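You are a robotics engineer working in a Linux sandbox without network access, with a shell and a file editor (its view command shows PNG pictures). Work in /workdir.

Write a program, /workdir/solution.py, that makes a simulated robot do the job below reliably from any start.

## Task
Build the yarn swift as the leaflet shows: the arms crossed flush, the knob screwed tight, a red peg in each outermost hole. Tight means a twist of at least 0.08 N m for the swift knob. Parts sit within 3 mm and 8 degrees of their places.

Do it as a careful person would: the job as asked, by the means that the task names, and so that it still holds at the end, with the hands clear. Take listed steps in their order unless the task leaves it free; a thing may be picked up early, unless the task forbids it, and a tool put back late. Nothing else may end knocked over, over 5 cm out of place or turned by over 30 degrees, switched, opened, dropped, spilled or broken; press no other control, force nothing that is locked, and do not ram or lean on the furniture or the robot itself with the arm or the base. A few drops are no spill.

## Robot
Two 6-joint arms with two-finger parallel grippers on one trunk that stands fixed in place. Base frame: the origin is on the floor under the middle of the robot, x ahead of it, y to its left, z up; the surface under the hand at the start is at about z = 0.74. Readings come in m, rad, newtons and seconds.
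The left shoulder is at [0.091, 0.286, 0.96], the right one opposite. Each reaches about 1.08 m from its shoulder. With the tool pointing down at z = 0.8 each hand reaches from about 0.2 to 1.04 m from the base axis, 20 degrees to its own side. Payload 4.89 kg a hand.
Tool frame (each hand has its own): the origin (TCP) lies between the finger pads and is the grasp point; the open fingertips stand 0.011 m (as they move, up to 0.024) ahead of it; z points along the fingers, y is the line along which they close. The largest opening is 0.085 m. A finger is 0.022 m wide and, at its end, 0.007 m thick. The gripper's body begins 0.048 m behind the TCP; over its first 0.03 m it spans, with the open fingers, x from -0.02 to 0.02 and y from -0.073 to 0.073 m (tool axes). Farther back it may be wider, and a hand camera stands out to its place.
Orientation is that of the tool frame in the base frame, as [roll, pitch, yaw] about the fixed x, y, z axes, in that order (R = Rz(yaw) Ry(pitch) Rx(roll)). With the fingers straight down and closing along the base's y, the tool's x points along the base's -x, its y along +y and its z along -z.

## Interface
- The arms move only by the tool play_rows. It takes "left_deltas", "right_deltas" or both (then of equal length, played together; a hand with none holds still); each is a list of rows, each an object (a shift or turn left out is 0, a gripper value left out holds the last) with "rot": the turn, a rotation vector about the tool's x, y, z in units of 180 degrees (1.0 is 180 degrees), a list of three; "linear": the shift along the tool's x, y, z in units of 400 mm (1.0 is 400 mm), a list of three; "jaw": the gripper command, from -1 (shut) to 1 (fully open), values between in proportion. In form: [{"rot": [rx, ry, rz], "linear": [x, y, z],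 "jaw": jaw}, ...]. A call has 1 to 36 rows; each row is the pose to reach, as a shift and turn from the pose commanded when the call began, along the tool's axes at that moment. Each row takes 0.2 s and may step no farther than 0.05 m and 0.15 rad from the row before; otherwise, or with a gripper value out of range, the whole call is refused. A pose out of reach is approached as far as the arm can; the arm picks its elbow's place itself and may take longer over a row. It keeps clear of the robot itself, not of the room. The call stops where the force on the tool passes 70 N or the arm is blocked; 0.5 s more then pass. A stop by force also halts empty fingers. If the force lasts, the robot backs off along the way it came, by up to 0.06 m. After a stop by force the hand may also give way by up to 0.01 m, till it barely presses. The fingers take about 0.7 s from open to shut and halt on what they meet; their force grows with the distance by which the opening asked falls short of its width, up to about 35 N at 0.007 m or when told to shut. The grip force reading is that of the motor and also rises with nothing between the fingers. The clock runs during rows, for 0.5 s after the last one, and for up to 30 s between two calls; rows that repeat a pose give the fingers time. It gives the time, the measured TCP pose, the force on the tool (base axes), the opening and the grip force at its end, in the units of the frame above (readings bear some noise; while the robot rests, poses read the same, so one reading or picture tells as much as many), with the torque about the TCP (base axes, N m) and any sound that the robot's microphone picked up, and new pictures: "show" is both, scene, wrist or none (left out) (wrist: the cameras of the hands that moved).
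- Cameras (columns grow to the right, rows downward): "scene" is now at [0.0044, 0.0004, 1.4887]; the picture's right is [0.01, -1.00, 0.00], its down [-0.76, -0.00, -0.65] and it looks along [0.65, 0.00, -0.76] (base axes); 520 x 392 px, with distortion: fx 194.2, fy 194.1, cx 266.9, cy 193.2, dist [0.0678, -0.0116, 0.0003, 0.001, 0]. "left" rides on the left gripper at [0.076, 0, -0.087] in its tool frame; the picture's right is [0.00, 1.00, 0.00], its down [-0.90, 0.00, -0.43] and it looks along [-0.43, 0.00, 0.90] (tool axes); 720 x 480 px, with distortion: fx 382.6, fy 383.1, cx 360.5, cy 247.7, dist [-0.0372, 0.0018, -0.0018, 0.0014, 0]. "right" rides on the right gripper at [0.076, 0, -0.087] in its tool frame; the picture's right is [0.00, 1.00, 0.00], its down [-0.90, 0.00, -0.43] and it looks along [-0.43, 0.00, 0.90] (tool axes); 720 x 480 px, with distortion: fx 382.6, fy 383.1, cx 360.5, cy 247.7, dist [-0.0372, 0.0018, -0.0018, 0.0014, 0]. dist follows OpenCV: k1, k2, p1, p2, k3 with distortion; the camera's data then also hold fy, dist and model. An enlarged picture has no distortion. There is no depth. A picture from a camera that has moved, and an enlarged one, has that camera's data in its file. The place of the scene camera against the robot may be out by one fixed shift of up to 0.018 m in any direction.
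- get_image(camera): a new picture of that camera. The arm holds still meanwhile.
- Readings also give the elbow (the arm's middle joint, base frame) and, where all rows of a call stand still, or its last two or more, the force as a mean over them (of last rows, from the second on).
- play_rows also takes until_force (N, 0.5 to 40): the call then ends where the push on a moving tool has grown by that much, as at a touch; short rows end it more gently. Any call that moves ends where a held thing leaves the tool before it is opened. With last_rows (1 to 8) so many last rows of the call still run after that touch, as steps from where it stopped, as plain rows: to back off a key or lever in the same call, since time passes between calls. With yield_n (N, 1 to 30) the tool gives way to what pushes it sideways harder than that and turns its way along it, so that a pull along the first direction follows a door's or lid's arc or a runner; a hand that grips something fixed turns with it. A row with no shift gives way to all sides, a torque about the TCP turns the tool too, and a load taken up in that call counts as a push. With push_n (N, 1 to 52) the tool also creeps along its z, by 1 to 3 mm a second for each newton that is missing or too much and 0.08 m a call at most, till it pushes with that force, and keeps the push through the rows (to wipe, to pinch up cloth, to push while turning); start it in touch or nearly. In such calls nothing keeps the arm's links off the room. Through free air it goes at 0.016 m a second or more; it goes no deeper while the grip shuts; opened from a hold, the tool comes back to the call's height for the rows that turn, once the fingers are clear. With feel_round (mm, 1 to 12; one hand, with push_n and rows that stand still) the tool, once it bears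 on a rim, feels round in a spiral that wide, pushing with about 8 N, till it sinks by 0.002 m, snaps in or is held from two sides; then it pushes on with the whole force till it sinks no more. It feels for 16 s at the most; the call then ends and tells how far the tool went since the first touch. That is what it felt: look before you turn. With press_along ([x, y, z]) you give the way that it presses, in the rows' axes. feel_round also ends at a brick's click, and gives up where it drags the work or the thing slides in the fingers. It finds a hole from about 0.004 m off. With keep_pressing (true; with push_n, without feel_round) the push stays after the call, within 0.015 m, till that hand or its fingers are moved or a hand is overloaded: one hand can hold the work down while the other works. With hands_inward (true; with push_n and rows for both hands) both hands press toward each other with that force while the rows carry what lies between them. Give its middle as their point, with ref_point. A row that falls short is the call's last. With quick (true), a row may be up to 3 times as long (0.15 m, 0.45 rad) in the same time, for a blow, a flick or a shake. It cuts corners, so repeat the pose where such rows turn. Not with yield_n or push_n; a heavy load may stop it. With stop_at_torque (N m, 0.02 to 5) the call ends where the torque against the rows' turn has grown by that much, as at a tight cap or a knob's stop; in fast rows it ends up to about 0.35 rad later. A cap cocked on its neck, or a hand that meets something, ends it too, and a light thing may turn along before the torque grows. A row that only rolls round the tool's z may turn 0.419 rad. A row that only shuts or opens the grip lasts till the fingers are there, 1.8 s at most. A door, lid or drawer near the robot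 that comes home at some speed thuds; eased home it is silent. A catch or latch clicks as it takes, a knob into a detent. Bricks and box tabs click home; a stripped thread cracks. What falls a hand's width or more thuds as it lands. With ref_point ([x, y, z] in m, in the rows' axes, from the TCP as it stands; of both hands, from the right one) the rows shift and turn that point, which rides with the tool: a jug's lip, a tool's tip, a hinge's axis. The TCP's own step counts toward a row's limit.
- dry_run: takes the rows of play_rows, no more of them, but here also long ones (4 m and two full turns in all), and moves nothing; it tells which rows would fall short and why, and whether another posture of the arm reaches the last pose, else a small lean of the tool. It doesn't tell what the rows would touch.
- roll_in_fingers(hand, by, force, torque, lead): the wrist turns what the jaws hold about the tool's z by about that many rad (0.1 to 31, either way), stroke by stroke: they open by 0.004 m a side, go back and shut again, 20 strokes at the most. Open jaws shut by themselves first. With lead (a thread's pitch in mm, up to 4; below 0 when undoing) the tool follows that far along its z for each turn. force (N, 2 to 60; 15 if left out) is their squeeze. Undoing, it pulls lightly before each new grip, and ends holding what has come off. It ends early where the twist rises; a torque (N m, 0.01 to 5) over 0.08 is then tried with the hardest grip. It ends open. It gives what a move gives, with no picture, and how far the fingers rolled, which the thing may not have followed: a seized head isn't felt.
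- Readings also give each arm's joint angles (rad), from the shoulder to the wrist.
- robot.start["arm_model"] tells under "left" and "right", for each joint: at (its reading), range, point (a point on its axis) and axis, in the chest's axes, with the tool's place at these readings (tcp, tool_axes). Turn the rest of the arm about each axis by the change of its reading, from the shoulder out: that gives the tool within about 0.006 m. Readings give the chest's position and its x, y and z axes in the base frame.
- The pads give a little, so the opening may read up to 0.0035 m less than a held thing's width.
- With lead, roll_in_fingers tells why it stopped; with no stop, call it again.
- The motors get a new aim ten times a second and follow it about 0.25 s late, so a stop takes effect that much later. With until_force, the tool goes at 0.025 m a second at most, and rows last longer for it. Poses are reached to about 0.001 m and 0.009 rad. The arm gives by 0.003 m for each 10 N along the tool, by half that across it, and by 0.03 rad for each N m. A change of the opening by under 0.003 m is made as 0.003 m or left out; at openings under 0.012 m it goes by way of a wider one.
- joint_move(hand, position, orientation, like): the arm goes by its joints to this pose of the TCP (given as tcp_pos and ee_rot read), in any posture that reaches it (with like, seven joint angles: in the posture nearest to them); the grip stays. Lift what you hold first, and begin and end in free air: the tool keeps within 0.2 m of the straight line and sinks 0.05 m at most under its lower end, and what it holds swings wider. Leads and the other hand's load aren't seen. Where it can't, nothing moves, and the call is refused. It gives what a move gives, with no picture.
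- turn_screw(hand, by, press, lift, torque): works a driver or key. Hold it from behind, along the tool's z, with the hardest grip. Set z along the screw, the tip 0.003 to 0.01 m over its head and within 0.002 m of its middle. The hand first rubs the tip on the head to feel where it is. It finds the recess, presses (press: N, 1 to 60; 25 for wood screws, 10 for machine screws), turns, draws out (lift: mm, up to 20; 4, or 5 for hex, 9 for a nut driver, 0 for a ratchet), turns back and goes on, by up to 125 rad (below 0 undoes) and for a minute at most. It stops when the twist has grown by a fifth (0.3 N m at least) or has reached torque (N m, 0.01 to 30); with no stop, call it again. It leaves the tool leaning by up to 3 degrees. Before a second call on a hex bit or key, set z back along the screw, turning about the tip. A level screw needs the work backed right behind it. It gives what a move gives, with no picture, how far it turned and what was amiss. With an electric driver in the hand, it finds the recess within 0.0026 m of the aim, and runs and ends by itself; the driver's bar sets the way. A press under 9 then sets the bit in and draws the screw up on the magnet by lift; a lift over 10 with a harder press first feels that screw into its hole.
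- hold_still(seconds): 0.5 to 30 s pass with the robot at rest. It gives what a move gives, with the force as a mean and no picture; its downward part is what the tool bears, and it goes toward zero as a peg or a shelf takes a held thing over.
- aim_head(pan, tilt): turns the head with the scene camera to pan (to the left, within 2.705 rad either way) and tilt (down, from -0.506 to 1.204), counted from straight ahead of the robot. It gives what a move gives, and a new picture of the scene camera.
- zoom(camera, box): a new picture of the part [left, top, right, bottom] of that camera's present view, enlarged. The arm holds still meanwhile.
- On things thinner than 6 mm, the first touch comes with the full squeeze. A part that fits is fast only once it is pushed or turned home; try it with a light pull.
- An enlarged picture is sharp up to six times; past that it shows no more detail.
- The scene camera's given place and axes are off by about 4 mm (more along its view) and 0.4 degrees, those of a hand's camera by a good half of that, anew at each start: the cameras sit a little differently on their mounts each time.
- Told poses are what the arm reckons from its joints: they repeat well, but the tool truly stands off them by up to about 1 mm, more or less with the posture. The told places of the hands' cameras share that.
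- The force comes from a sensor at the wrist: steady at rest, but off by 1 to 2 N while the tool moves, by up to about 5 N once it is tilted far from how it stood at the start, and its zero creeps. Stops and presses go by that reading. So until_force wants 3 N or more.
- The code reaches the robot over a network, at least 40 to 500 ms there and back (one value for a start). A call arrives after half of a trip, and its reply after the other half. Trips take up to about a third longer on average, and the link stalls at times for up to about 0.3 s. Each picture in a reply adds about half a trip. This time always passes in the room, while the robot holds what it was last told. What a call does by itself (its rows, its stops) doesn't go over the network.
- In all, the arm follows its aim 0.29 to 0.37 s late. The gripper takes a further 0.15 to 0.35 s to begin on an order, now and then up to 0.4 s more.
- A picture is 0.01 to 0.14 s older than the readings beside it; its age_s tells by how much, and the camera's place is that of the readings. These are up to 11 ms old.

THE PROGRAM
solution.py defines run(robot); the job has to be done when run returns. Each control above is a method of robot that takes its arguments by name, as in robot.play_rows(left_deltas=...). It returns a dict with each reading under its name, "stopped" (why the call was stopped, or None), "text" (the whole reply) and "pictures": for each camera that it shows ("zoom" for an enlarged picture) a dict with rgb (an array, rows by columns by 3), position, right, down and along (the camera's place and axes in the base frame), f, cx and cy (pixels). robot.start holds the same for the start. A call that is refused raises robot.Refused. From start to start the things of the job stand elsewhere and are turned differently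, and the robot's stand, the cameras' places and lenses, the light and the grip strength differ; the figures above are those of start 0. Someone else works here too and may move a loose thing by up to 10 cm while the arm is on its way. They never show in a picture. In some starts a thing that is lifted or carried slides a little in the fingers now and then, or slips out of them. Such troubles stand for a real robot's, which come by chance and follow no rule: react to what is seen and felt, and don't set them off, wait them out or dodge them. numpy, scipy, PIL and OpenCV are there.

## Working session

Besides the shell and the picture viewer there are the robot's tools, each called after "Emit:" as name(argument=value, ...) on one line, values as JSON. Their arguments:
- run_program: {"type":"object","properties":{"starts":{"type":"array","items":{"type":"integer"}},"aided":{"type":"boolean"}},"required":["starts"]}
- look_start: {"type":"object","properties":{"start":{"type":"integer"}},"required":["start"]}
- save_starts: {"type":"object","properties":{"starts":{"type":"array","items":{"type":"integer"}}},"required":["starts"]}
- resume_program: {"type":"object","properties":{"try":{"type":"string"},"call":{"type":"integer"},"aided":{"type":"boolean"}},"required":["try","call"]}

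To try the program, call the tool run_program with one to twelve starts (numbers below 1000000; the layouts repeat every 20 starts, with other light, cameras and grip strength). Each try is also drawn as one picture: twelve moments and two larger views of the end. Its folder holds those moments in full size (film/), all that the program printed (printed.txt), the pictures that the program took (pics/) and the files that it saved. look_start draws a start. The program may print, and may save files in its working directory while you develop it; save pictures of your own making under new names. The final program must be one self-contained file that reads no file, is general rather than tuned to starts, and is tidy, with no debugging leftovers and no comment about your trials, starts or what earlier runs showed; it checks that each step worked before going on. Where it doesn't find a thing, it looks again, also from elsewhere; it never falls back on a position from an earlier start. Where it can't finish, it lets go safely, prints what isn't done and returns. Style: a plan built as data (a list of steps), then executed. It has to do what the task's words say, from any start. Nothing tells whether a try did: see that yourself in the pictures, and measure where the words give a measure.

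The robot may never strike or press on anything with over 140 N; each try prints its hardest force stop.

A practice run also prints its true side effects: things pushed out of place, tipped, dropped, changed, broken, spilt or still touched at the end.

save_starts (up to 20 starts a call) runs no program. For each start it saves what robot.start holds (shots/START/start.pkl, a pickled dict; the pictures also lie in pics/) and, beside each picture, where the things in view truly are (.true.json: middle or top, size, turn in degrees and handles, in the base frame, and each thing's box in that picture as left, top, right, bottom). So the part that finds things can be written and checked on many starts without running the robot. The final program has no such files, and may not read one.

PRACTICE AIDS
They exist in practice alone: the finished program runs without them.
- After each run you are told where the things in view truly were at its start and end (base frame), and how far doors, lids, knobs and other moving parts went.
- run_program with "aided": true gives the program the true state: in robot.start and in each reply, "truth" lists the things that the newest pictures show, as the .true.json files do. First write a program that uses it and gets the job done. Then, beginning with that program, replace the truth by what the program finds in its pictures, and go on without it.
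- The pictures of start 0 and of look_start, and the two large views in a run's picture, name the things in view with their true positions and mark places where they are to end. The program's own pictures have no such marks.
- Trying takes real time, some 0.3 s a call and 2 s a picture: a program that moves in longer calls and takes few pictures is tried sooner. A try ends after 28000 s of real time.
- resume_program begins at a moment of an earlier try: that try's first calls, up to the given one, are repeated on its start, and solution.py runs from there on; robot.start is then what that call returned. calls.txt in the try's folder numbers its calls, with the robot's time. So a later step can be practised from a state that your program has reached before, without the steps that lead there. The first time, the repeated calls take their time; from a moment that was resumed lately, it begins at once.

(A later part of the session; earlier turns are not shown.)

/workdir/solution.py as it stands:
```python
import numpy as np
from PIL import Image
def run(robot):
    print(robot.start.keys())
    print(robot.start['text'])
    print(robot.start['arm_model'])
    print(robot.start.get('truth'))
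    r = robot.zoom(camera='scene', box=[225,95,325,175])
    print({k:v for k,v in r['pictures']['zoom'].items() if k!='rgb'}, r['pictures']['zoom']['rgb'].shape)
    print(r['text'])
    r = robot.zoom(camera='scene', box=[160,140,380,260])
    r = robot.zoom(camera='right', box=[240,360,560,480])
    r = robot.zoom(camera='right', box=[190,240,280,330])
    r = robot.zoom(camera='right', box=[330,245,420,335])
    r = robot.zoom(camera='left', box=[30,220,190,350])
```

View /workdir/pics/a.png

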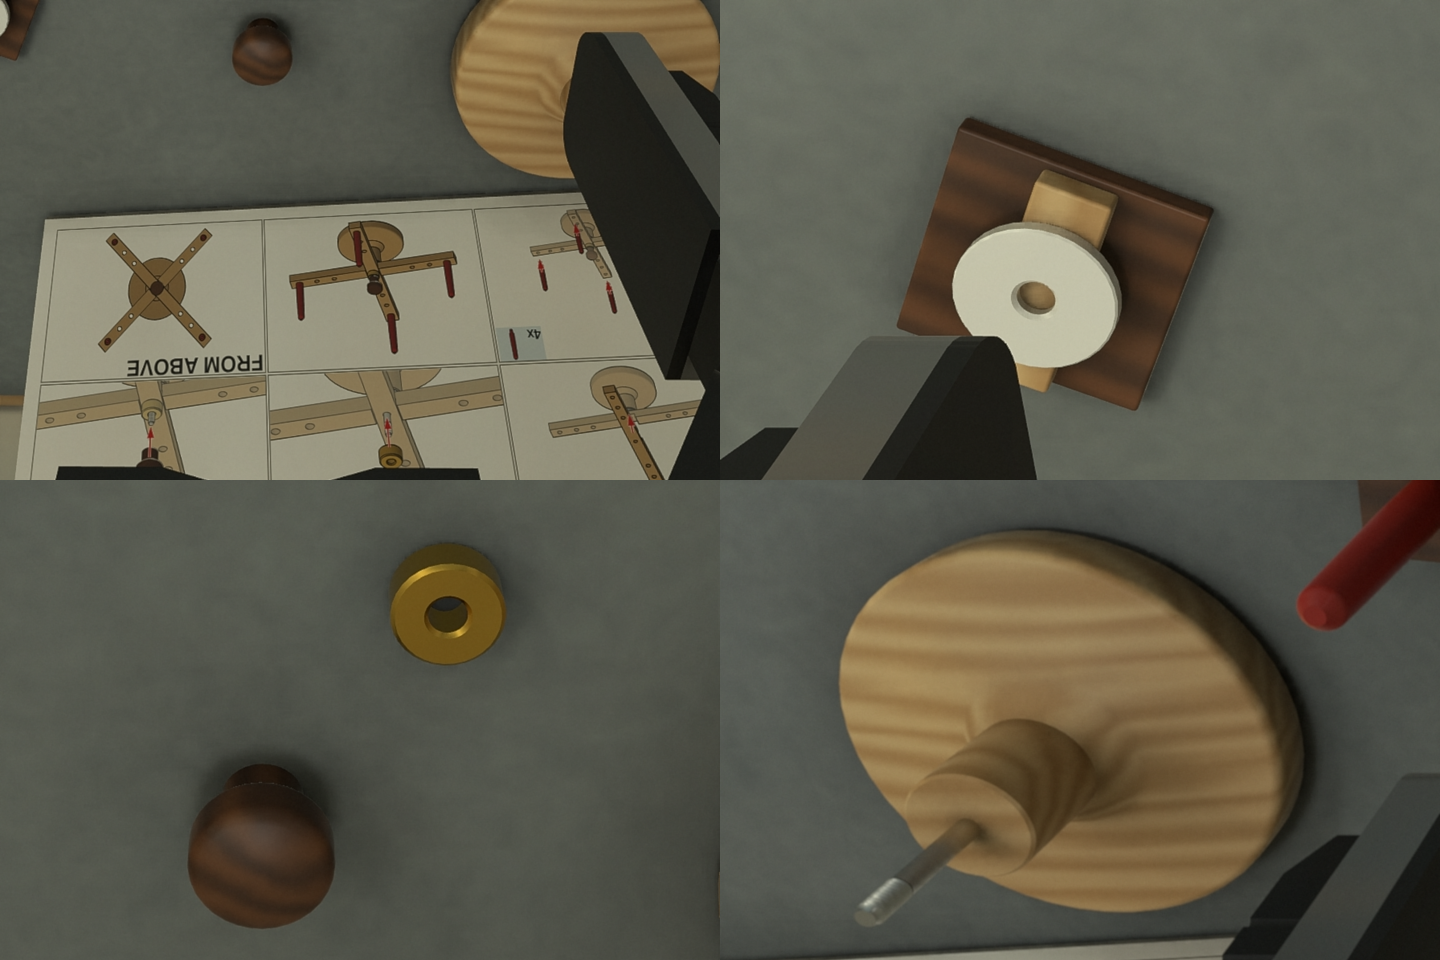

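View /workdir/pics/b.png

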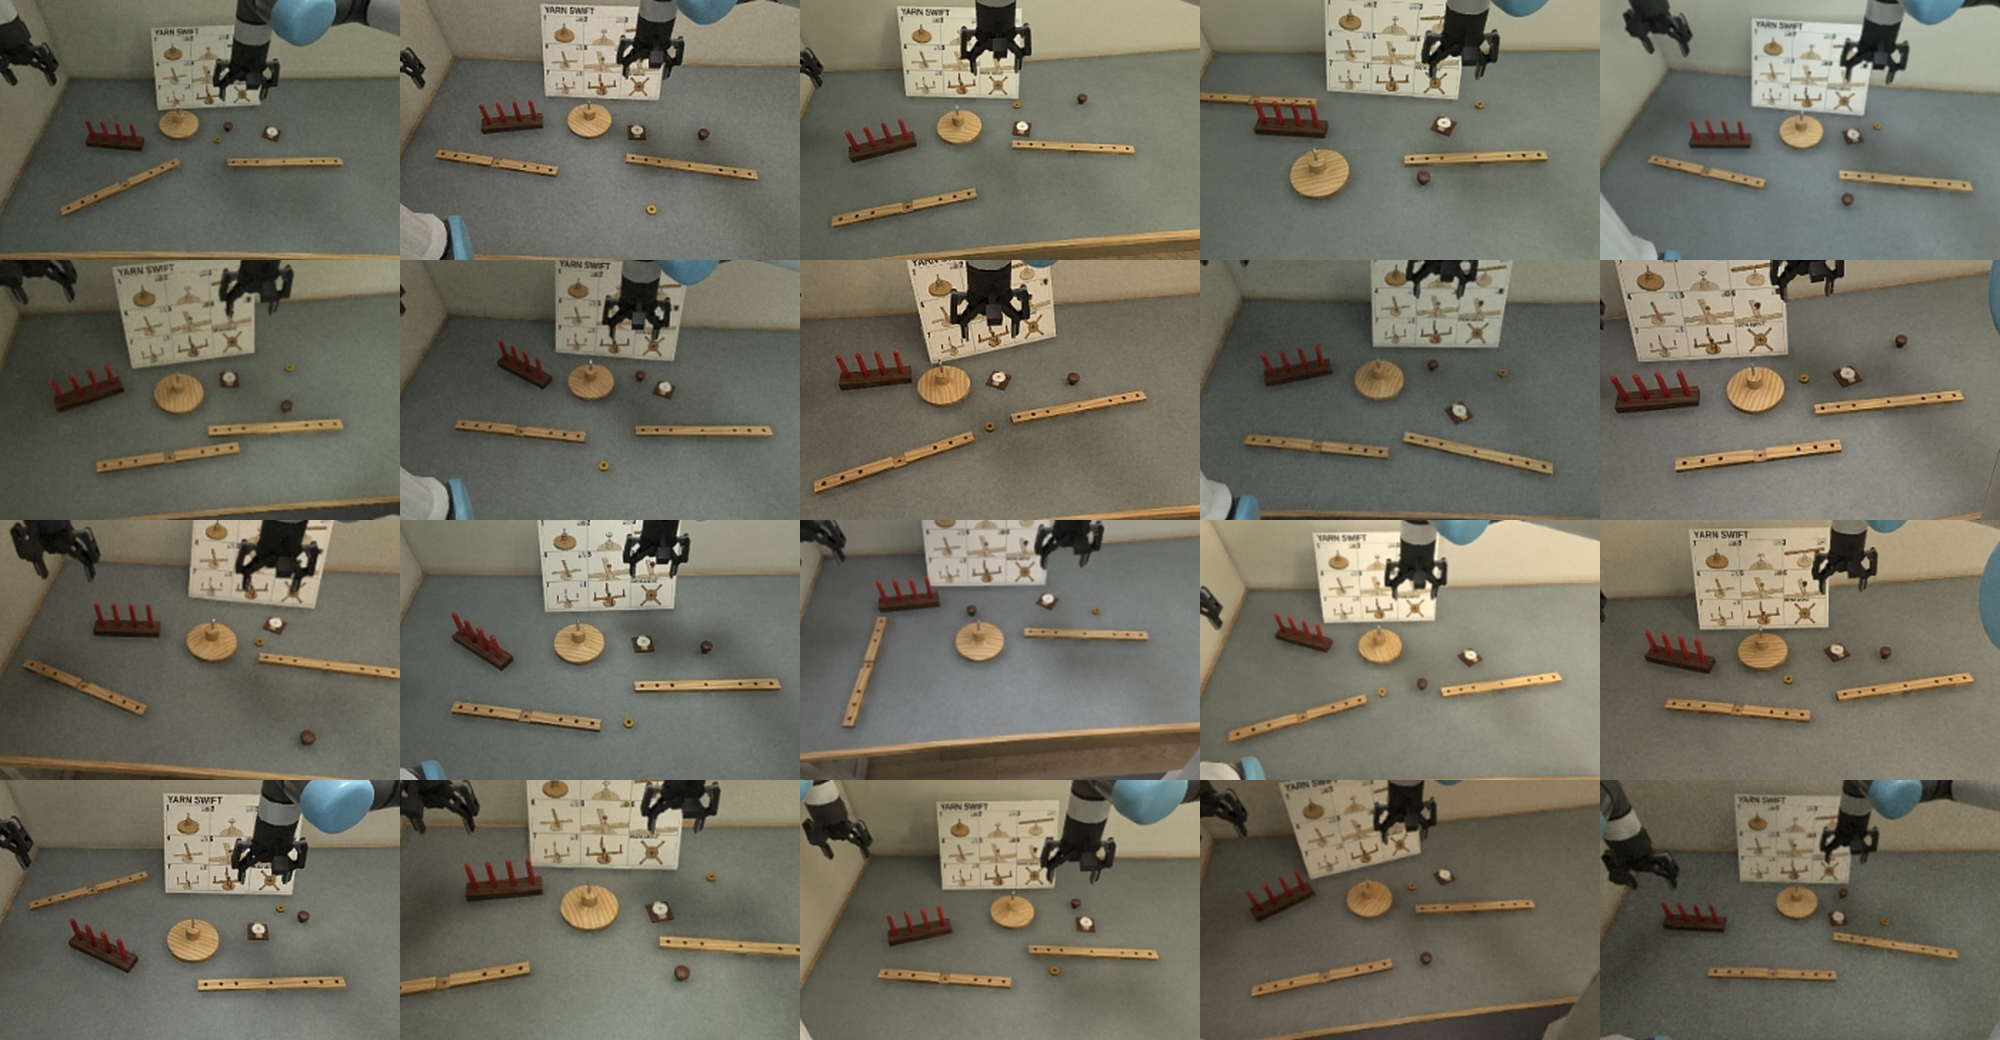

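```bash
cd /workdir; python3 -c "
import json,pickle,glob,numpy as np
for i in range(20):
    s=pickle.load(open(f'shots/{i}/start.pkl','rb'))
    print(i,'L',s['left_tcp_pos'],s['left_ee_rot'],'R',s['right_tcp_pos'],s['right_ee_rot'],s['chest position'],s['head pan, tilt'], s['pictures']['scene']['f'],s['pictures']['left']['f'],s['pictures']['left']['rgb'].shape, s['pictures']['scene']['position'])
    try:
        t=json.load(open(f'shots/{i}/pics/000_scene.true.json'))
    except: continue
    print('   ',[(x['name'].split()[-1],x['centre'],x['yaw'],x['tilt']) for x in t['things'] if 'red' not in x['name']])
print(s['pictures']['left'].keys())
"
```

```text
0 L [0.5838, 0.4049, 1.0838] [-3.141, 0.0, 3.142] R [0.5507, -0.1061, 1.0681] [-3.14, 0.0, -3.141] [-0.0001, -0.0001, 0.96] [0.005, 0.859] 194.2 382.6 (480, 720, 3) [4.4000e-03 4.0000e-04 1.4887e+00]
    [('foot', [0.772, 0.074, 0.797], 93.0, 0), ('washer', [0.732, -0.272, 0.755], -114.0, 0), ('arm', [0.5, 0.234, 0.748], 119.0, 0), ('arm', [0.592, -0.288, 0.748], -89.0, 180), ('collar', [0.698, -0.07, 0.746], 178.0, 0), ('knob', [0.754, -0.111, 0.757], 125.0, 0), ('block', [0.683, 0.299, 0.752], -96.0, 0), ('rest', [0.732, -0.272, 0.746], -114.0, 0)]
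1 L [0.5271, 0.5057, 0.9981] [-3.142, 0.0, -3.141] R [0.5528, -0.0952, 1.0319] [-3.142, 0.0, 3.14] [0.0001, -0.0002, 0.96] [0.049, 0.941] 197.1 382.6 (480, 720, 3) [-0.0015  0.0042  1.4815]
    [('foot', [0.645, 0.051, 0.797], -121.0, 0), ('washer', [0.608, -0.11, 0.755], -89.0, 0), ('arm', [0.462, 0.326, 0.748], -98.0, 0), ('arm', [0.473, -0.261, 0.748], -97.0, 180), ('collar', [0.328, -0.138, 0.746], -145.0, 0), ('knob', [0.596, -0.323, 0.757], 72.0, 0), ('rest', [0.608, -0.11, 0.746], -89.0, 0), ('block', [0.621, 0.31, 0.752], -80.0, 0), ('leaflet', [0.863, 0.012, 0.873], -90.0, 0)]
2 L [0.656, 0.4161, 1.0002] [-3.141, 0.0, -3.136] R [0.5563, -0.0724, 1.0922] [-3.141, 0.002, 3.141] [0.0001, -0.0001, 0.96] [-0.098, 0.887] 208.8 382.6 (480, 720, 3) [ 0.002  -0.0087  1.4862]
    [('foot', [0.709, 0.038, 0.797], 82.0, 0), ('washer', [0.689, -0.174, 0.755], -107.0, 0), ('arm', [0.423, 0.185, 0.748], 97.0, 0), ('arm', [0.587, -0.319, 0.748], -99.0, 180), ('collar', [0.804, -0.173, 0.746], 126.0, 0), ('knob', [0.801, -0.411, 0.757], 57.0, 0), ('block', [0.648, 0.279, 0.752], -76.0, 0), ('rest', [0.689, -0.174, 0.746], -107.0, 0)]
3 L [0.4076, 0.3849, 1.0964] [-3.141, 0.0, 3.141] R [0.5864, -0.1316, 1.0308] [3.141, 0.0, -3.141] [-0.0001, 0.0001, 0.96] [-0.019, 0.881] 242.6 382.6 (480, 720, 3) [ 0.0028 -0.0017  1.4867]
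    [('foot', [0.535, 0.19, 0.797], -69.0, 0), ('washer', [0.709, -0.151, 0.755], -118.0, 0), ('arm', [0.817, 0.425, 0.748], -95.0, 0), ('arm', [0.581, -0.221, 0.748], -88.0, 180), ('collar', [0.792, -0.269, 0.746], -151.0, 0), ('knob', [0.512, -0.077, 0.757], 59.0, 0), ('rest', [0.709, -0.151, 0.746], -118.0, 0), ('leaflet', [0.941, -0.009, 0.873], -97.0, 0)]
4 L [0.6267, 0.4191, 1.0689] [-3.14, 0.0, -3.14] R [0.597, -0.0963, 1.0546] [-3.141, 0.0, 3.141] [-0.0, 0.0, 0.9598] [0.126, 0.881] 200.2 382.6 (480, 720, 3) [0.002  0.0112 1.4865]
    [('foot', [0.677, 0.074, 0.797], 107.0, 0), ('washer', [0.685, -0.105, 0.755], -72.0, 0), ('arm', [0.474, 0.348, 0.748], -97.0, 0), ('arm', [0.517, -0.253, 0.748], -89.0, 180), ('collar', [0.742, -0.189, 0.746], 124.0, 0), ('knob', [0.425, -0.088, 0.757], 47.0, 0), ('rest', [0.685, -0.105, 0.746], -72.0, 0), ('block', [0.601, 0.338, 0.752], -83.0, 0), ('leaflet', [0.891, 0.067, 0.873], -90.0, 0)]
5 L [0.5624, 0.2668, 1.0963] [3.141, 0.0, -3.141] R [0.5361, -0.1652, 1.0581] [3.141, 0.0, 3.142] [0.0, -0.0, 0.9598] [-0.073, 0.976] 205.1 382.6 (480, 720, 3) [-0.0042 -0.006   1.4786]
6 L [0.53, 0.524, 1.085] [-3.141, 0.0, -3.14] R [0.5596, -0.0342, 1.0292] [-3.142, 0.002, -3.142] [-0.0, 0.0001, 0.9602] [0.08, 0.916] 208.2 382.6 (480, 720, 3) [0.     0.0069 1.4835]
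7 L [0.6704, 0.384, 1.0387] [3.141, 0.0, -3.141] R [0.5571, -0.0629, 1.0517] [3.141, 0.0, 3.141] [-0.0001, -0.0001, 0.9601] [-0.103, 0.888] 241.2 382.6 (480, 720, 3) [ 0.0017 -0.0091  1.4859]
    [('foot', [0.706, 0.061, 0.797], -177.0, 0), ('washer', [0.72, -0.1, 0.755], -120.0, 0), ('arm', [0.471, 0.173, 0.748], -75.0, 0), ('arm', [0.588, -0.306, 0.748], -83.0, 180), ('collar', [0.549, -0.056, 0.746], -177.0, 0), ('knob', [0.687, -0.314, 0.757], -141.0, 0), ('block', [0.758, 0.257, 0.752], -87.0, 0), ('rest', [0.72, -0.1, 0.746], -120.0, 0), ('leaflet', [0.949, -0.085, 0.873], -78.0, 0)]
8 L [0.6821, 0.4081, 1.0654] [3.141, 0.0, 3.141] R [0.5913, -0.0928, 1.0586] [3.141, 0.0, -3.141] [-0.0, -0.0001, 0.96] [0.019, 0.97] 213.2 382.6 (480, 720, 3) [-0.0037  0.0017  1.4789]
    [('foot', [0.587, 0.051, 0.797], 165.0, 0), ('washer', [0.477, -0.185, 0.755], -61.0, 0), ('arm', [0.357, 0.205, 0.748], 85.0, 0), ('arm', [0.348, -0.212, 0.748], -103.0, 180), ('collar', [0.627, -0.335, 0.746], 30.0, 0), ('knob', [0.646, -0.117, 0.757], -26.0, 0), ('block', [0.613, 0.303, 0.752], -73.0, 0), ('leaflet', [0.838, -0.13, 0.873], -89.0, 0), ('rest', [0.477, -0.185, 0.746], -61.0, 0)]
9 L [0.6332, 0.3166, 0.9883] [-3.142, 0.0, 3.141] R [0.621, -0.158, 1.0204] [-3.14, 0.002, -3.142] [0.0001, 0.0001, 0.96] [-0.194, 0.927] 251.5 382.6 (480, 720, 3) [-0.002  -0.0165  1.4827]
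10 L [0.5388, 0.3008, 1.0792] [-3.142, 0.0, 3.141] R [0.5506, -0.1056, 1.0628] [3.142, 0.0, -3.141] [-0.0001, -0.0, 0.96] [0.068, 0.902] 231.7 382.6 (480, 720, 3) [1.1000e-03 5.9000e-03 1.4847e+00]
    [('foot', [0.679, 0.004, 0.797], 132.0, 0), ('washer', [0.775, -0.193, 0.755], -116.0, 0), ('arm', [0.495, 0.344, 0.748], 69.0, 0), ('arm', [0.613, -0.325, 0.748], -95.0, 180), ('collar', [0.693, -0.14, 0.746], 45.0, 0), ('knob', [0.378, -0.235, 0.757], 4.0, 0), ('block', [0.719, 0.268, 0.752], -88.0, 0), ('rest', [0.775, -0.193, 0.746], -116.0, 0)]
11 L [0.4574, 0.4572, 1.0269] [-3.141, 0.0, -3.141] R [0.6577, -0.1252, 0.99] [3.14, 0.0, 3.14] [-0.0002, -0.0001, 0.9599] [0.007, 0.918] 227.5 382.6 (480, 720, 3) [1.0000e-04 5.0000e-04 1.4833e+00]
    [('foot', [0.639, 0.063, 0.797], 81.0, 0), ('washer', [0.645, -0.129, 0.755], -84.0, 0), ('arm', [0.395, 0.188, 0.748], -98.0, 0), ('arm', [0.491, -0.283, 0.748], -88.0, 180), ('collar', [0.379, -0.071, 0.746], 89.0, 0), ('knob', [0.62, -0.307, 0.757], -33.0, 0), ('rest', [0.645, -0.129, 0.746], -84.0, 0), ('leaflet', [0.888, -0.027, 0.873], -88.0, 0), ('block', [0.622, 0.347, 0.752], -125.0, 0)]
12 L [0.6223, 0.3497, 1.0522] [3.141, 0.002, 3.142] R [0.6071, -0.2093, 1.0225] [3.141, 0.002, -3.14] [-0.0, -0.0001, 0.96] [-0.072, 0.976] 211.6 382.6 (480, 720, 3) [-0.0043 -0.0058  1.4787]
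13 L [0.4748, 0.4388, 1.0295] [-3.14, 0.0, -3.141] R [0.5573, -0.0631, 1.0396] [3.142, 0.0, 3.141] [0.0, 0.0, 0.96] [-0.033, 0.934] 195.7 382.6 (480, 720, 3) [-1.0000e-03 -2.9000e-03  1.4821e+00]
14 L [0.6135, 0.4018, 1.0204] [3.141, 0.0, -3.141] R [0.6859, -0.1781, 1.0105] [-3.141, 0.0, 3.142] [0.0001, 0.0, 0.9599] [-0.101, 0.84] 241.0 382.6 (480, 720, 3) [ 0.0051 -0.0093  1.4903]
15 L [0.5192, 0.3737, 1.0817] [-3.14, 0.002, -3.14] R [0.5394, -0.1529, 1.0247] [-3.141, 0.0, 3.142] [-0.0, -0.0, 0.96] [-0.005, 0.876] 222.1 382.6 (480, 720, 3) [ 3.2000e-03 -5.0000e-04  1.4871e+00]
    [('foot', [0.579, 0.001, 0.797], -112.0, 0), ('washer', [0.618, -0.194, 0.755], -94.0, 0), ('arm', [0.792, 0.335, 0.748], -67.0, 0), ('arm', [0.436, -0.202, 0.748], -89.0, 180), ('collar', [0.709, -0.278, 0.746], 58.0, 0), ('knob', [0.662, -0.335, 0.757], -110.0, 0), ('rest', [0.618, -0.194, 0.746], -94.0, 0), ('block', [0.543, 0.254, 0.752], -117.0, 0), ('leaflet', [0.877, -0.12, 0.873], -92.0, 0)]
16 L [0.5971, 0.278, 1.0277] [-3.141, 0.0, -3.141] R [0.6373, -0.1769, 1.0] [3.138, 0.003, 3.141] [0.0, -0.0001, 0.9598] [-0.003, 0.913] 258.4 382.6 (480, 720, 3) [ 5.0000e-04 -3.0000e-04  1.4838e+00]
    [('foot', [0.629, 0.001, 0.797], 25.0, 0), ('washer', [0.623, -0.182, 0.755], -77.0, 0), ('arm', [0.412, 0.325, 0.748], 101.0, 0), ('arm', [0.507, -0.359, 0.748], -94.0, 180), ('collar', [0.746, -0.338, 0.746], 102.0, 0), ('knob', [0.428, -0.208, 0.757], 61.0, 0), ('rest', [0.623, -0.182, 0.746], -77.0, 0), ('block', [0.697, 0.231, 0.752], -82.0, 0), ('leaflet', [0.884, -0.041, 0.873], -92.0, 0)]
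17 L [0.6711, 0.4275, 1.0271] [3.14, 0.002, 3.141] R [0.5445, -0.1329, 1.0652] [-3.142, 0.0, -3.141] [-0.0, -0.0001, 0.96] [0.024, 0.834] 210.7 382.6 (480, 720, 3) [0.0059 0.0022 1.4908]
18 L [0.5464, 0.3113, 1.0769] [-3.142, 0.0, -3.141] R [0.5522, -0.0965, 1.0236] [3.141, 0.0, 3.141] [0.0001, 0.0001, 0.96] [-0.131, 0.983] 197.6 382.6 (480, 720, 3) [-0.0052 -0.0106  1.4781]
19 L [0.489, 0.3506, 1.0116] [3.142, 0.0, -3.142] R [0.6018, -0.1334, 1.0017] [3.141, 0.0, 3.141] [0.0, -0.0001, 0.96] [-0.01, 0.916] 191.9 382.6 (480, 720, 3) [ 2.0000e-04 -9.0000e-04  1.4836e+00]
    [('foot', [0.67, -0.002, 0.797], -86.0, 0), ('washer', [0.604, -0.147, 0.755], -83.0, 0), ('arm', [0.383, 0.071, 0.748], 88.0, 0), ('arm', [0.486, -0.311, 0.748], -100.0, 180), ('collar', [0.587, -0.304, 0.746], -15.0, 0), ('knob', [0.711, -0.175, 0.757], -108.0, 0), ('rest', [0.604, -0.147, 0.746], -83.0, 0), ('block', [0.575, 0.342, 0.752], -95.0, 0), ('leaflet', [0.881, 0.004, 0.873], -92.0, 0)]
dict_keys(['position', 'right', 'down', 'along', 'f', 'cx', 'cy', 'fy', 'dist', 'model', 'age_s', 'rgb'])
```

Emit:
look_start(start=3)

```text
t: 0.0
left_tcp_pos: [0.4076, 0.3849, 1.0964]
left_ee_rot: [-3.141, 0.0, 3.141]
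left_force: [0.0, 0.0, 0.0]
left_wrist_torque: [0.0, 0.0, 0.0]
left_width: 0.0851
left_grip_force: 0.1
left_joint angles: [-0.293, -0.41, 0.0, 2.009, 1.599, 1.571, -0.293]
left_elbow: [-0.1, 0.364, 1.35]
right_tcp_pos: [0.5864, -0.1316, 1.0308]
right_ee_rot: [3.141, 0.0, -3.141]
right_force: [0.0, 0.0, 0.0]
right_wrist_torque: [0.0, 0.0, 0.0]
right_width: 0.0851
right_grip_force: 0.0
right_joint angles: [0.276, 0.251, 0.0, 1.574, 1.824, 1.571, 0.276]
right_elbow: [0.1602, -0.384, 1.3719]
chest position: [-0.0001, 0.0001, 0.96]
chest axes: [[1.0, 0.0, 0.0], [0.0, 1.0, 0.0], [0.0, 0.0, 1.0]]
head pan, tilt: [-0.019, 0.881]
pictures: runs/003_start3/pics/000_scene.png, runs/003_start3/pics/000_right.png, runs/003_start3/pics/000_left.png
```

View /workdir/runs/003_start3/pics/000_right.png

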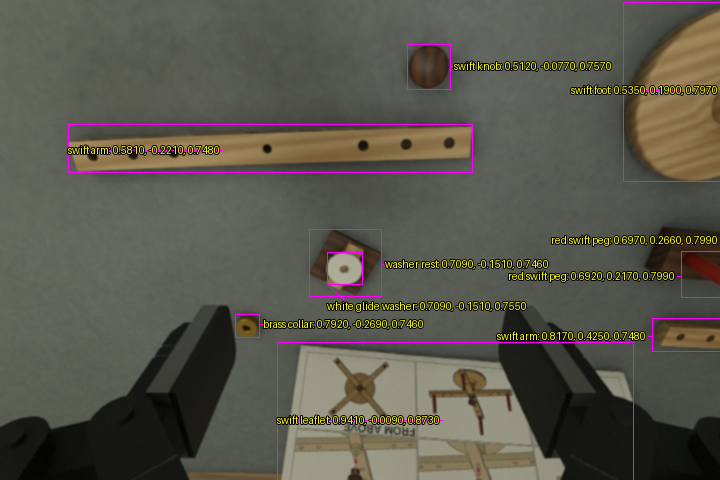

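```bash
cd /workdir; cat shots/1/pics/000_scene.true.json; echo; cat > lib0.py <<'EOF'
import numpy as np
from scipy.spatial.transform import Rotation as Rot
def down(yaw, pitch=0.0):
    """tool pointing down; yaw=0: tool x along -x"""
    return Rot.from_euler('z', yaw).as_matrix() @ Rot.from_euler('y', pitch).as_matrix() @ np.diag([-1.0, 1.0, -1.0])
class Bot:
    def __init__(s, robot):
        s.r = robot; s.last = robot.start
        s.cmd = {h: s.pose(h) for h in ('left', 'right')}
    def pose(s, h):
        return np.array(s.last[h + '_tcp_pos']), Rot.from_euler('xyz', s.last[h + '_ee_rot']).as_matrix()
    def rows(s, h, p, R, step=0.04, jaw=None):
        p0, R0 = s.cmd[h]
        d = R0.T @ (np.array(p) - p0); rv = Rot.from_matrix(R0.T @ R).as_rotvec()
        n = max(1, int(np.ceil(max(np.linalg.norm(d) / step, np.linalg.norm(rv) / 0.13))))
        rows = [dict(linear=(d * k / n / 0.4).tolist(), rot=(rv * k / n / np.pi).tolist()) for k in range(1, n + 1)]
        if jaw is not None:
            for r in rows: r['jaw'] = jaw
        return rows
    def move(s, h, p, R=None, step=0.04, jaw=None, hold=1, **kw):
        R = s.cmd[h][1] if R is None else R
        rows = s.rows(h, p, R, step, jaw)
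        rows += [rows[-1]] * hold
        s.last = s.r.play_rows(**{h + '_deltas': rows}, **kw)
        s.cmd[h] = (np.array(p, float), R)
        if s.last['stopped']:
            print('STOP', s.last['stopped']); s.cmd[h] = s.pose(h)
        return s.last
EOF
cat lib0.py > solution.py; cat >> solution.py <<'EOF'
def run(robot):
    b = Bot(robot)
    r = b.move('right', [0.5, -0.5, 1.1], down(0))
    print(r['text'])
    r = b.move('left', [0.5, 0.5, 1.1], down(0))
    robot.zoom(camera='scene', box=[225,95,325,175])
    r = b.move('right', [0.62, 0.0, 1.03], down(0, -0.6), show='wrist')
    print(r['text'])
    robot.zoom(camera='right', box=[180,60,540,300])
    r = b.move('right', [0.62, 0.0, 1.03], down(0, -0.3), show='wrist')
    r = b.move('right', [0.68, 0.0, 0.93], down(0, -0.5), show='wrist')
    r = b.move('right', [0.68, 0.0, 1.03], down(0, -0.9), show='wrist')
EOF
```

```text
{"time_s": 0.0, "things": [{"name": "swift foot", "centre": [0.645, 0.051, 0.797], "size": [0.15, 0.15, 0.114], "yaw": -121.0, "tilt": 0, "foot_top_z": [0.74, 0.854], "box": [247, 159, 278, 188]}, {"name": "white glide washer", "centre": [0.608, -0.11, 0.755], "size": [0.038, 0.038, 0.004], "yaw": -89.0, "tilt": 0, "foot_top_z": [0.753, 0.757], "box": [292, 178, 300, 185]}, {"name": "swift arm", "centre": [0.462, 0.326, 0.748], "size": [0.38, 0.028, 0.016], "yaw": -98.0, "tilt": 0, "foot_top_z": [0.74, 0.756], "box": [154, 195, 241, 215]}, {"name": "swift arm", "centre": [0.473, -0.261, 0.748], "size": [0.38, 0.028, 0.016], "yaw": -97.0, "tilt": 180, "foot_top_z": [0.74, 0.756], "box": [288, 198, 380, 217]}, {"name": "red swift peg", "centre": [0.608, 0.384, 0.799], "size": [0.016, 0.016, 0.101], "yaw": -80.0, "tilt": 0, "foot_top_z": [0.749, 0.85], "box": [185, 162, 194, 177]}, {"name":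 "red swift peg", "centre": [0.617, 0.335, 0.799], "size": [0.016, 0.016, 0.101], "yaw": -80.0, "tilt": 0, "foot_top_z": [0.749, 0.85], "box": [197, 162, 205, 177]}, {"name": "red swift peg", "centre": [0.626, 0.286, 0.799], "size": [0.016, 0.016, 0.101], "yaw": -80.0, "tilt": 0, "foot_top_z": [0.749, 0.85], "box": [208, 161, 215, 175]}, {"name": "red swift peg", "centre": [0.635, 0.236, 0.799], "size": [0.016, 0.016, 0.101], "yaw": -80.0, "tilt": 0, "foot_top_z": [0.749, 0.85], "box": [220, 160, 226, 174]}, {"name": "brass collar", "centre": [0.328, -0.138, 0.746], "size": [0.026, 0.026, 0.012], "yaw": -145.0, "tilt": 0, "foot_top_z": [0.74, 0.752], "box": [302, 233, 309, 240]}, {"name": "swift knob", "centre": [0.596, -0.323, 0.757], "size": [0.034, 0.034, 0.034], "yaw": 72.0, "tilt": 0, "foot_top_z": [0.74, 0.774], "box": [339, 180, 347, 188]}, {"name": "washer rest", "centre": [0.608, -0.11, 0.746], "size": [0.06, 0.06, 0.013], "yaw": -89.0, "tilt": 0, "foot_top_z": [0.74, 0.753], "box": [289, 177, 302, 188]}, {"name": "peg block", "centre": [0.621, 0.31, 0.752], "size": [0.2, 0.05, 0.024], "yaw": -80.0, "tilt": 0, "foot_top_z": [0.74, 0.764], "box": [187, 169, 230, 184]}, {"name": "swift leaflet", "centre": [0.863, 0.012, 0.873], "size": [0.42, 0.193, 0.265], "yaw": -90.0, "tilt": 0, "foot_top_z": [0.74, 1.005], "box": [228, 92, 315, 160]}]}
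```

Emit:
run_program(starts=[1], aided=true)

```text
start 1: the program ran to its end; ended at 14 s after 8 calls; force stops 0; side effects: none; picture: runs/004_start1/film.png
truly, at the start (base frame, m): swift foot middle [0.645, 0.051, 0.797], turned -121.0 degrees; white glide washer middle [0.608, -0.11, 0.755], turned -89.0 degrees; swift arm middle [0.462, 0.326, 0.748], turned -98.0 degrees; swift arm middle [0.473, -0.261, 0.748], turned -97.0 degrees; red swift peg middle [0.608, 0.384, 0.799], turned -80.0 degrees; red swift peg middle [0.617, 0.335, 0.799], turned -80.0 degrees; red swift peg middle [0.626, 0.286, 0.799], turned -80.0 degrees; red swift peg middle [0.635, 0.236, 0.799], turned -80.0 degrees; brass collar middle [0.328, -0.138, 0.746], turned -145.0 degrees; swift knob middle [0.596, -0.323, 0.757], turned 72.0 degrees; washer rest middle [0.608, -0.11, 0.746], turned -89.0 degrees; peg block middle [0.621, 0.31, 0.752], turned -80.0 degrees; swift leaflet middle [0.863, 0.012, 0.873], turned -90.0 degrees
truly, at the end (base frame, m): swift foot middle [0.645, 0.051, 0.797], turned -121.0 degrees; white glide washer middle [0.608, -0.11, 0.755], turned -89.0 degrees; swift arm middle [0.462, 0.326, 0.748], turned -98.0 degrees; swift arm middle [0.473, -0.261, 0.748], turned -97.0 degrees; red swift peg middle [0.608, 0.384, 0.799], turned -80.0 degrees; red swift peg middle [0.617, 0.335, 0.799], turned -80.0 degrees; red swift peg middle [0.626, 0.286, 0.799], turned -80.0 degrees; red swift peg middle [0.635, 0.236, 0.799], turned -80.0 degrees; brass collar middle [0.328, -0.138, 0.746], turned -145.0 degrees; swift knob middle [0.596, -0.323, 0.757], turned 72.0 degrees; swift leaflet middle [0.863, 0.012, 0.873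], turned -90.0 degrees; washer rest middle [0.608, -0.11, 0.746], turned -89.0 degrees; peg block middle [0.621, 0.31, 0.752], turned -80.0 degrees
t: 3.1
left_tcp_pos: [0.5271, 0.5056, 0.9981]
left_ee_rot: [-3.142, 0.0, -3.141]
left_force: [-0.4, 1.1, 0.0]
left_wrist_torque: [-0.15, -0.06, 0.01]
left_width: 0.0851
left_grip_force: 0.1
left_joint angles: [-0.468, -0.021, 0.0, 1.969, 1.948, 1.571, -0.468]
left_elbow: [0.0548, 0.41, 1.385]
right_tcp_pos: [0.4998, -0.5007, 1.1007]
right_ee_rot: [-3.142, 0.0, 3.141]
right_force: [0.3, 0.9, -0.1]
right_wrist_torque: [-0.13, 0.05, 0.01]
right_width: 0.0851
right_grip_force: 0.1
right_joint angles: [-0.487, -0.15, 0.0, 1.817, 1.667, 1.569, -0.485]
right_elbow: [0.007, -0.384, 1.3801]
right joints allow a turn about the tool's z of: [3.491, -2.443]
chest position: [0.0001, -0.0002, 0.96]
chest axes: [[1.0, -0.0001, 0.0], [0.0001, 1.0, 0.0], [0.0, 0.0, 1.0]]
head pan, tilt: [0.049, 0.941]
t: 8.4
left_tcp_pos: [0.4995, 0.5, 1.1001]
left_ee_rot: [-3.142, 0.0, -3.141]
left_force: [0.5, 0.7, -0.8]
left_wrist_torque: [-0.08, 0.07, -0.02]
left_width: 0.0851
left_grip_force: 0.0
left_joint angles: [-0.485, -0.15, 0.0, 1.819, 1.667, 1.571, -0.483]
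left_elbow: [0.007, 0.3841, 1.3801]
right_tcp_pos: [0.6194, -0.0001, 1.0295]
right_ee_rot: [-3.14, 0.602, -3.138]
right_force: [-0.1, -0.6, -0.8]
right_wrist_torque: [0.11, -0.09, 0.05]
right_width: 0.0851
right_grip_force: 0.0
right_joint angles: [0.555, 0.351, 0.0, 1.698, 2.578, 1.874, 0.471]
right_elbow: [0.1798, -0.3368, 1.3591]
right joints allow a turn about the tool's z of: [2.443, -3.491]
chest position: [0.0001, -0.0002, 0.96]
chest axes: [[1.0, 0.0001, 0.0], [-0.0001, 1.0, 0.0001], [0.0, -0.0001, 1.0]]
head pan, tilt: [0.049, 0.941]
```

```bash
cd /workdir; ls runs/004_start1/pics; cat > mont.py <<'EOF'
import sys
from PIL import Image, ImageDraw
# usage: mont.py out cols scale files...
out, cols, sc = sys.argv[1], int(sys.argv[2]), float(sys.argv[3])
fs = sys.argv[4:]
w, h = int(720*sc), int(480*sc)
W = Image.new('RGB', (cols*w, ((len(fs)+cols-1)//cols)*h))
for i, f in enumerate(fs):
    im = Image.open(f).convert('RGB'); k = min(w/im.width, h/im.height)
    im = im.resize((int(im.width*k), int(im.height*k)), Image.LANCZOS)
    ImageDraw.Draw(im).text((3,3), '/'.join(f.split('/')[-3:]).replace('pics/',''), fill=(255,255,0))
    W.paste(im, ((i%cols)*w, (i//cols)*h))
W.save(out)
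EOF
python3 mont.py pics/a.png 2 1 runs/004_start1/pics/00[1-9]*.png
```

```text
000_left.json
000_left.png
000_right.json
000_right.png
000_scene.json
000_scene.png
003_zoom.json
003_zoom.png
004_right.json
004_right.png
006_zoom.json
006_zoom.png
007_right.json
007_right.png
008_right.json
008_right.png
009_right.json
009_right.png
```

View /workdir/pics/a.png

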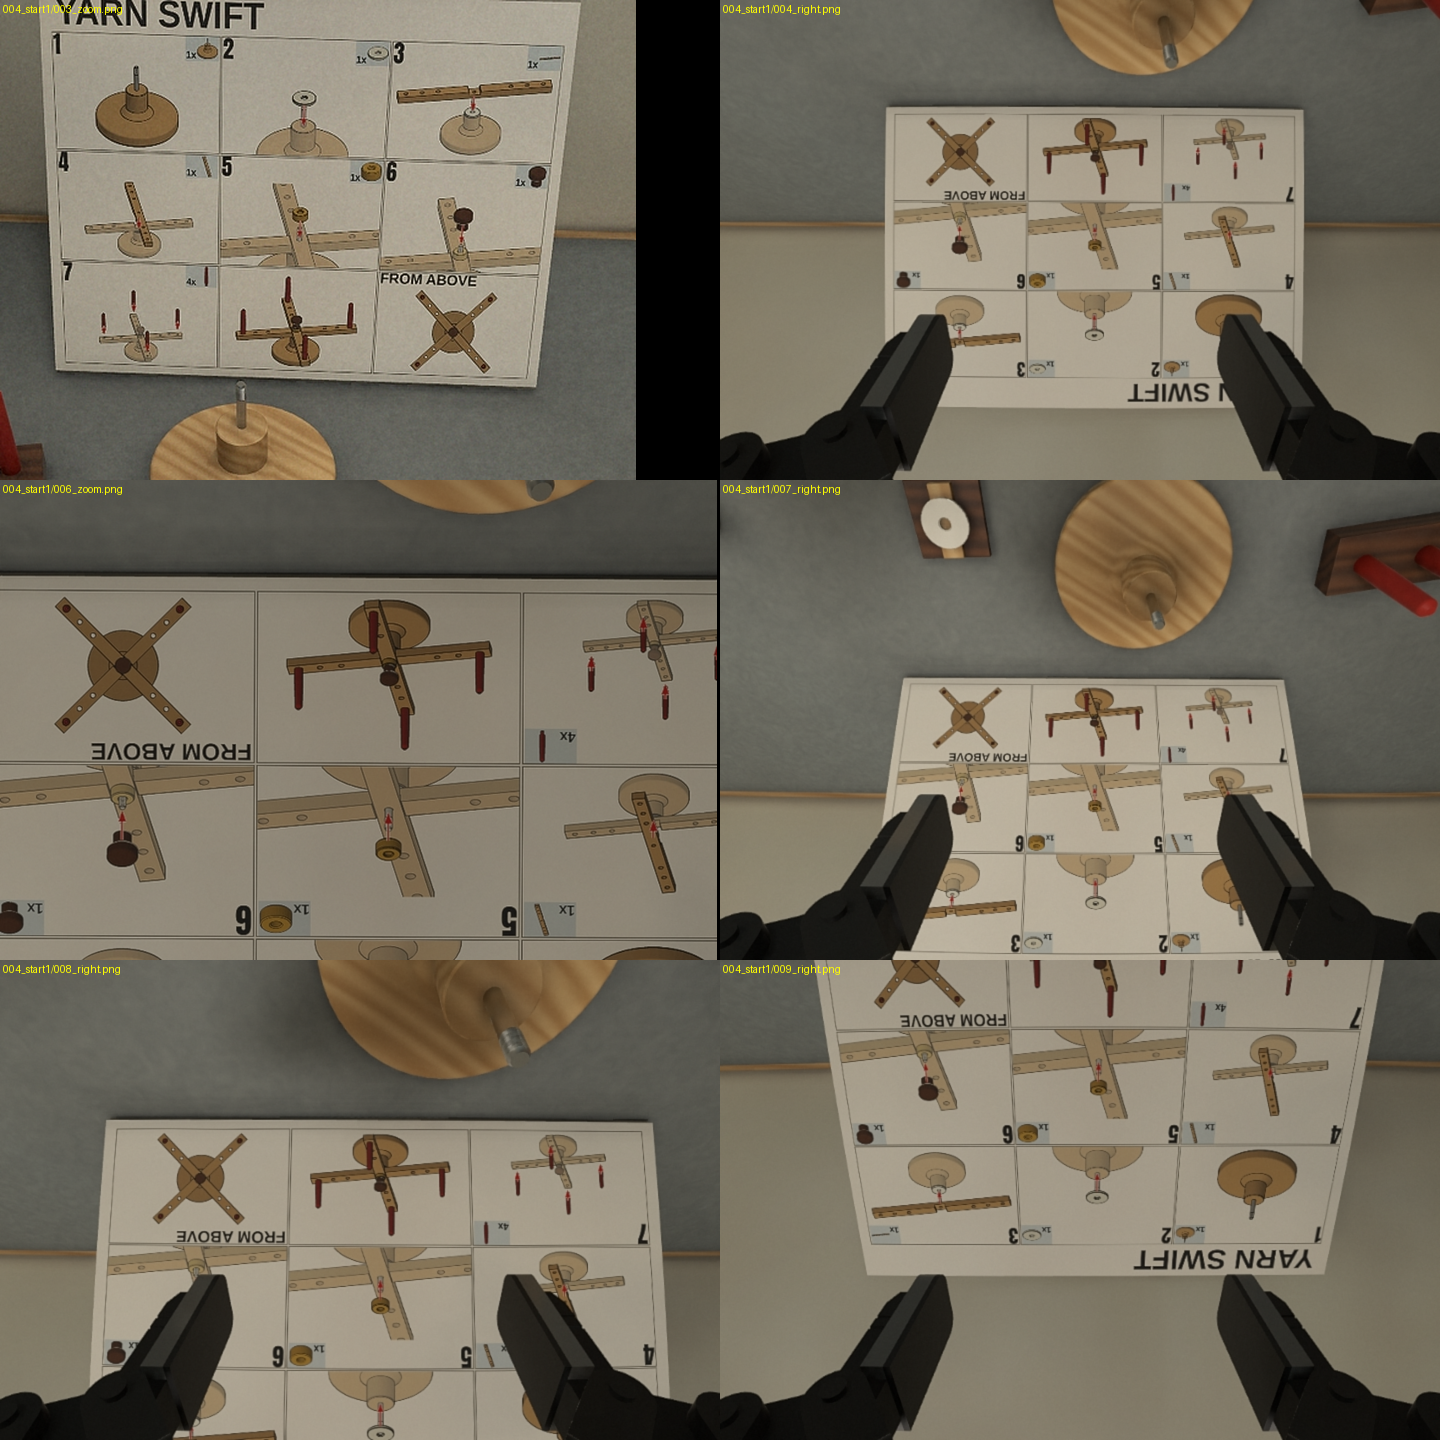

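```bash
cd /workdir; cat lib0.py > solution.py; cat >> solution.py <<'EOF'
import pickle
def run(robot):
    b = Bot(robot)
    T = {}
    for t in robot.start['truth']: T.setdefault(t['name'], []).append(np.array(t['centre']))
    log = []
    def shot(h, tag, pt=None, half=0.03):
        if pt is None:
            r = robot.get_image(camera=h); pic = r['pictures'][h]
        else:
            p, R = b.pose(h)
            c = p + R @ [0.076, 0, -0.087]
            A = R @ np.array([[0, 1, 0], [-0.9027, 0, -0.4304], [-0.4304, 0, 0.9027]]).T
            q = A.T @ (pt - c); u = 360.5 + 382.6 * q[0] / q[2]; v = 247.7 + 382.6 * q[1] / q[2]
            hv = max(40, 382.6 * half / q[2]); hu = 1.5 * hv
            u = np.clip(u, hu, 720 - hu); v = np.clip(v, hv, 480 - hv)
            r = robot.zoom(camera=h, box=[int(u - hu), int(v - hv), int(u + hu), int(v + hv)]); pic = r['pictures']['zoom']
        log.append((tag, h, pic, b.pose(h)))
    def view(h, pt, yaw, pitch=0.0, d=0.17):
        R = down(yaw, pitch)
        cam = pt - d * (R @ [-0.4304, 0, 0.9027])
        b.move(h, cam - R @ [0.076, 0, -0.087], R, hold=2)
        print(np.round((b.pose(h)[0] - b.cmd[h][0]) * 1000, 1), np.round(Rot.from_matrix(b.pose(h)[1] @ R.T).as_rotvec() * 1000, 1), b.last[h + '_force'])
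    F = T['swift foot'][0]; tip = np.array([F[0], F[1], 0.83])
    b.move('left', [0.5, 0.5, 1.1], down(0))
    for yaw, pitch in ((0, 0), (1.5, 0), (-1.5, 0), (0, -0.7)):
        view('right', tip, yaw, pitch, 0.2); shot('right', 'foot'); shot('right', 'footz', tip, 0.045)
    for name in ('white glide washer', 'brass collar', 'swift knob'):
        b.move('right', b.cmd['right'][0] * [1, 1, 0] + [0, 0, 0.98])
        P = T[name][0]
        b.move('right', [P[0], P[1], 0.98], down(0))
        for yaw, pitch in ((0, 0), (1.5, 0), (1.5, -0.75)):
            view('right', P, yaw, pitch, 0.2 if pitch else 0.17); shot('right', name, P, 0.03)
    b.move('right', b.cmd['right'][0] * [1, 1, 0] + [0, 0, 0.98])
    P = T['swift arm'][1]
    view('right', P, 0, 0, 0.25); shot('right', 'arm1'); shot('right', 'arm1z', P, 0.03)
    view('right', P, 0, -0.7, 0.25); shot('right', 'arm1z', P, 0.03)
    P = T['swift arm'][0]
    view('left', P, 0, 0, 0.25); shot('left', 'arm0'); shot('left', 'arm0z', P, 0.03); shot('left', 'arm0z', P + [0.02, 0.14, 0], 0.04)
    P = T['peg block'][0] + [0, 0, 0.04]
    view('left', P, 0, -0.3, 0.25); shot('left', 'pegs'); shot('left', 'pegz', T['red swift peg'][1], 0.05)
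    for d in (0.0003, 0.0003, 0.0003, 0.0003, -0.0003, -0.0003, -0.0003, -0.0003, 0.001, -0.001, 0.002, -0.002):
        b.move('left', b.cmd['left'][0] + d, hold=0)
        print(d, np.round((b.pose('left')[0] - b.cmd['left'][0]) * 1000, 1), b.last['left_force'])
    pickle.dump(log, open('log.pkl', 'wb'))
EOF
```

```text
(no output)
```

Emit:
run_program(starts=[1], aided=true)

```text
start 1: the program ran to its end; ended at 82 s after 62 calls; force stops 0; side effects: none; picture: runs/005_start1/film.png
truly, at the start (base frame, m): swift foot middle [0.645, 0.051, 0.797], turned -121.0 degrees; white glide washer middle [0.608, -0.11, 0.755], turned -89.0 degrees; swift arm middle [0.462, 0.326, 0.748], turned -98.0 degrees; swift arm middle [0.473, -0.261, 0.748], turned -97.0 degrees; red swift peg middle [0.608, 0.384, 0.799], turned -80.0 degrees; red swift peg middle [0.617, 0.335, 0.799], turned -80.0 degrees; red swift peg middle [0.626, 0.286, 0.799], turned -80.0 degrees; red swift peg middle [0.635, 0.236, 0.799], turned -80.0 degrees; brass collar middle [0.328, -0.138, 0.746], turned -145.0 degrees; swift knob middle [0.596, -0.323, 0.757], turned 72.0 degrees; washer rest middle [0.608, -0.11, 0.746], turned -89.0 degrees; peg block middle [0.621, 0.31, 0.752], turned -80.0 degrees; swift leaflet middle [0.863, 0.012, 0.873], turned -90.0 degrees
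truly, at the end (base frame, m): swift foot middle [0.645, 0.051, 0.797], turned -121.0 degrees; white glide washer middle [0.608, -0.11, 0.755], turned -89.0 degrees; swift arm middle [0.462, 0.326, 0.748], turned -98.0 degrees; swift arm middle [0.473, -0.261, 0.748], turned -97.0 degrees; red swift peg middle [0.608, 0.384, 0.799], turned -80.0 degrees; red swift peg middle [0.617, 0.335, 0.799], turned -80.0 degrees; red swift peg middle [0.626, 0.286, 0.799], turned -80.0 degrees; red swift peg middle [0.635, 0.236, 0.799], turned -80.0 degrees; brass collar middle [0.328, -0.138, 0.746], turned -145.0 degrees; swift knob middle [0.596, -0.323, 0.757], turned 72.0 degrees; peg block middle [0.621, 0.31, 0.752], turned -80.0 degrees; washer rest middle [0.608, -0.11, 0.746], turned -89.0 degrees; swift leaflet middle [0.863, 0.012, 0.873], turned -90.0 degrees
[-0.1  0.  -0. ] [ 0.4 -0.  -0.6] [-0.6, -0.3, 0.1]
[ 0.1  0.3 -0.1] [2.1 1.4 0.6] [0.1, 0.3, 0.0]
[-0.5 -0.5 -0. ] [-2.3  3.4  4.4] [-0.2, 0.0, 0.2]
[-0.2 -0.2  0.5] [ 1.2 -2.   1.4] [0.2, 0.2, -1.2]
[-0.1  0.2 -0.4] [-0.6 -2.   5.6] [0.2, 0.0, 0.1]
[ 0.2  0.2 -0.2] [ 2.  -0.7 -0.4] [0.0, 0.2, 0.0]
[ 0.1 -0.5  0.4] [-3.  -0.1  0.3] [-0.9, 1.1, -0.8]
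[-0.1 -0.3  0.3] [-1.6 -2.   1.6] [0.4, 0.1, 0.4]
[ 0.3 -0.5 -0.3] [2.  0.5 1.6] [0.1, 0.1, -0.2]
[ 1.4 17.4  0.9] [-180.7   10.2   -4.6] [-0.3, 0.8, -0.4]
[ 1.4 21.6 18.4] [-179.6   11.6    4.7] [0.0, 0.8, 0.5]
[ 1.4 21.6 18. ] [-179.6   12.     1.6] [0.2, 0.4, -0.2]
[ 2.1 21.9 30.6] [-183.7   11.3    3.6] [-0.4, 0.8, -0.8]
[ 1.9 32.   7.9] [-179.6    8.9    1.4] [0.6, 0.1, 0.0]
[ 6.3 22.9 13. ] [-178.3   55.6   -0.7] [0.6, 0.1, -0.8]
[0.1 0.1 0.4] [0.4 0.  0.6] [-0.4, 0.9, 0.7]
[-0.   0.1 -0.1] [-0.6  4.   1.4] [-2.1, 1.5, -0.7]
0.0003 [-0.3 -0.2 -0.4] [-2.0, 1.3, -0.6]
0.0003 [0.1 0.3 0.3] [-2.0, 1.8, -0.8]
0.0003 [-0.3 -0.  -0.1] [-2.1, 2.2, -0.7]
0.0003 [-0.5 -0.3  0.5] [-2.1, 1.7, -0.5]
-0.0003 [-0.2 -0.   0.7] [-2.6, 1.8, -0.6]
-0.0003 [0.1 0.2 0.1] [-2.1, 2.3, -1.0]
-0.0003 [0.4 0.5 0.4] [-2.0, 2.0, -1.1]
-0.0003 [-0.1  0.   0.6] [-1.9, 1.3, -0.7]
0.001 [-0.1  0.   0.6] [-1.8, 1.6, -0.9]
-0.001 [-0.1 -0.2  0.6] [-1.6, 1.1, -1.0]
0.002 [0.1 0.1 0.6] [-1.5, 1.2, -1.2]
-0.002 [-0.2 -0.1  0.5] [-2.0, 0.9, -0.6]
```

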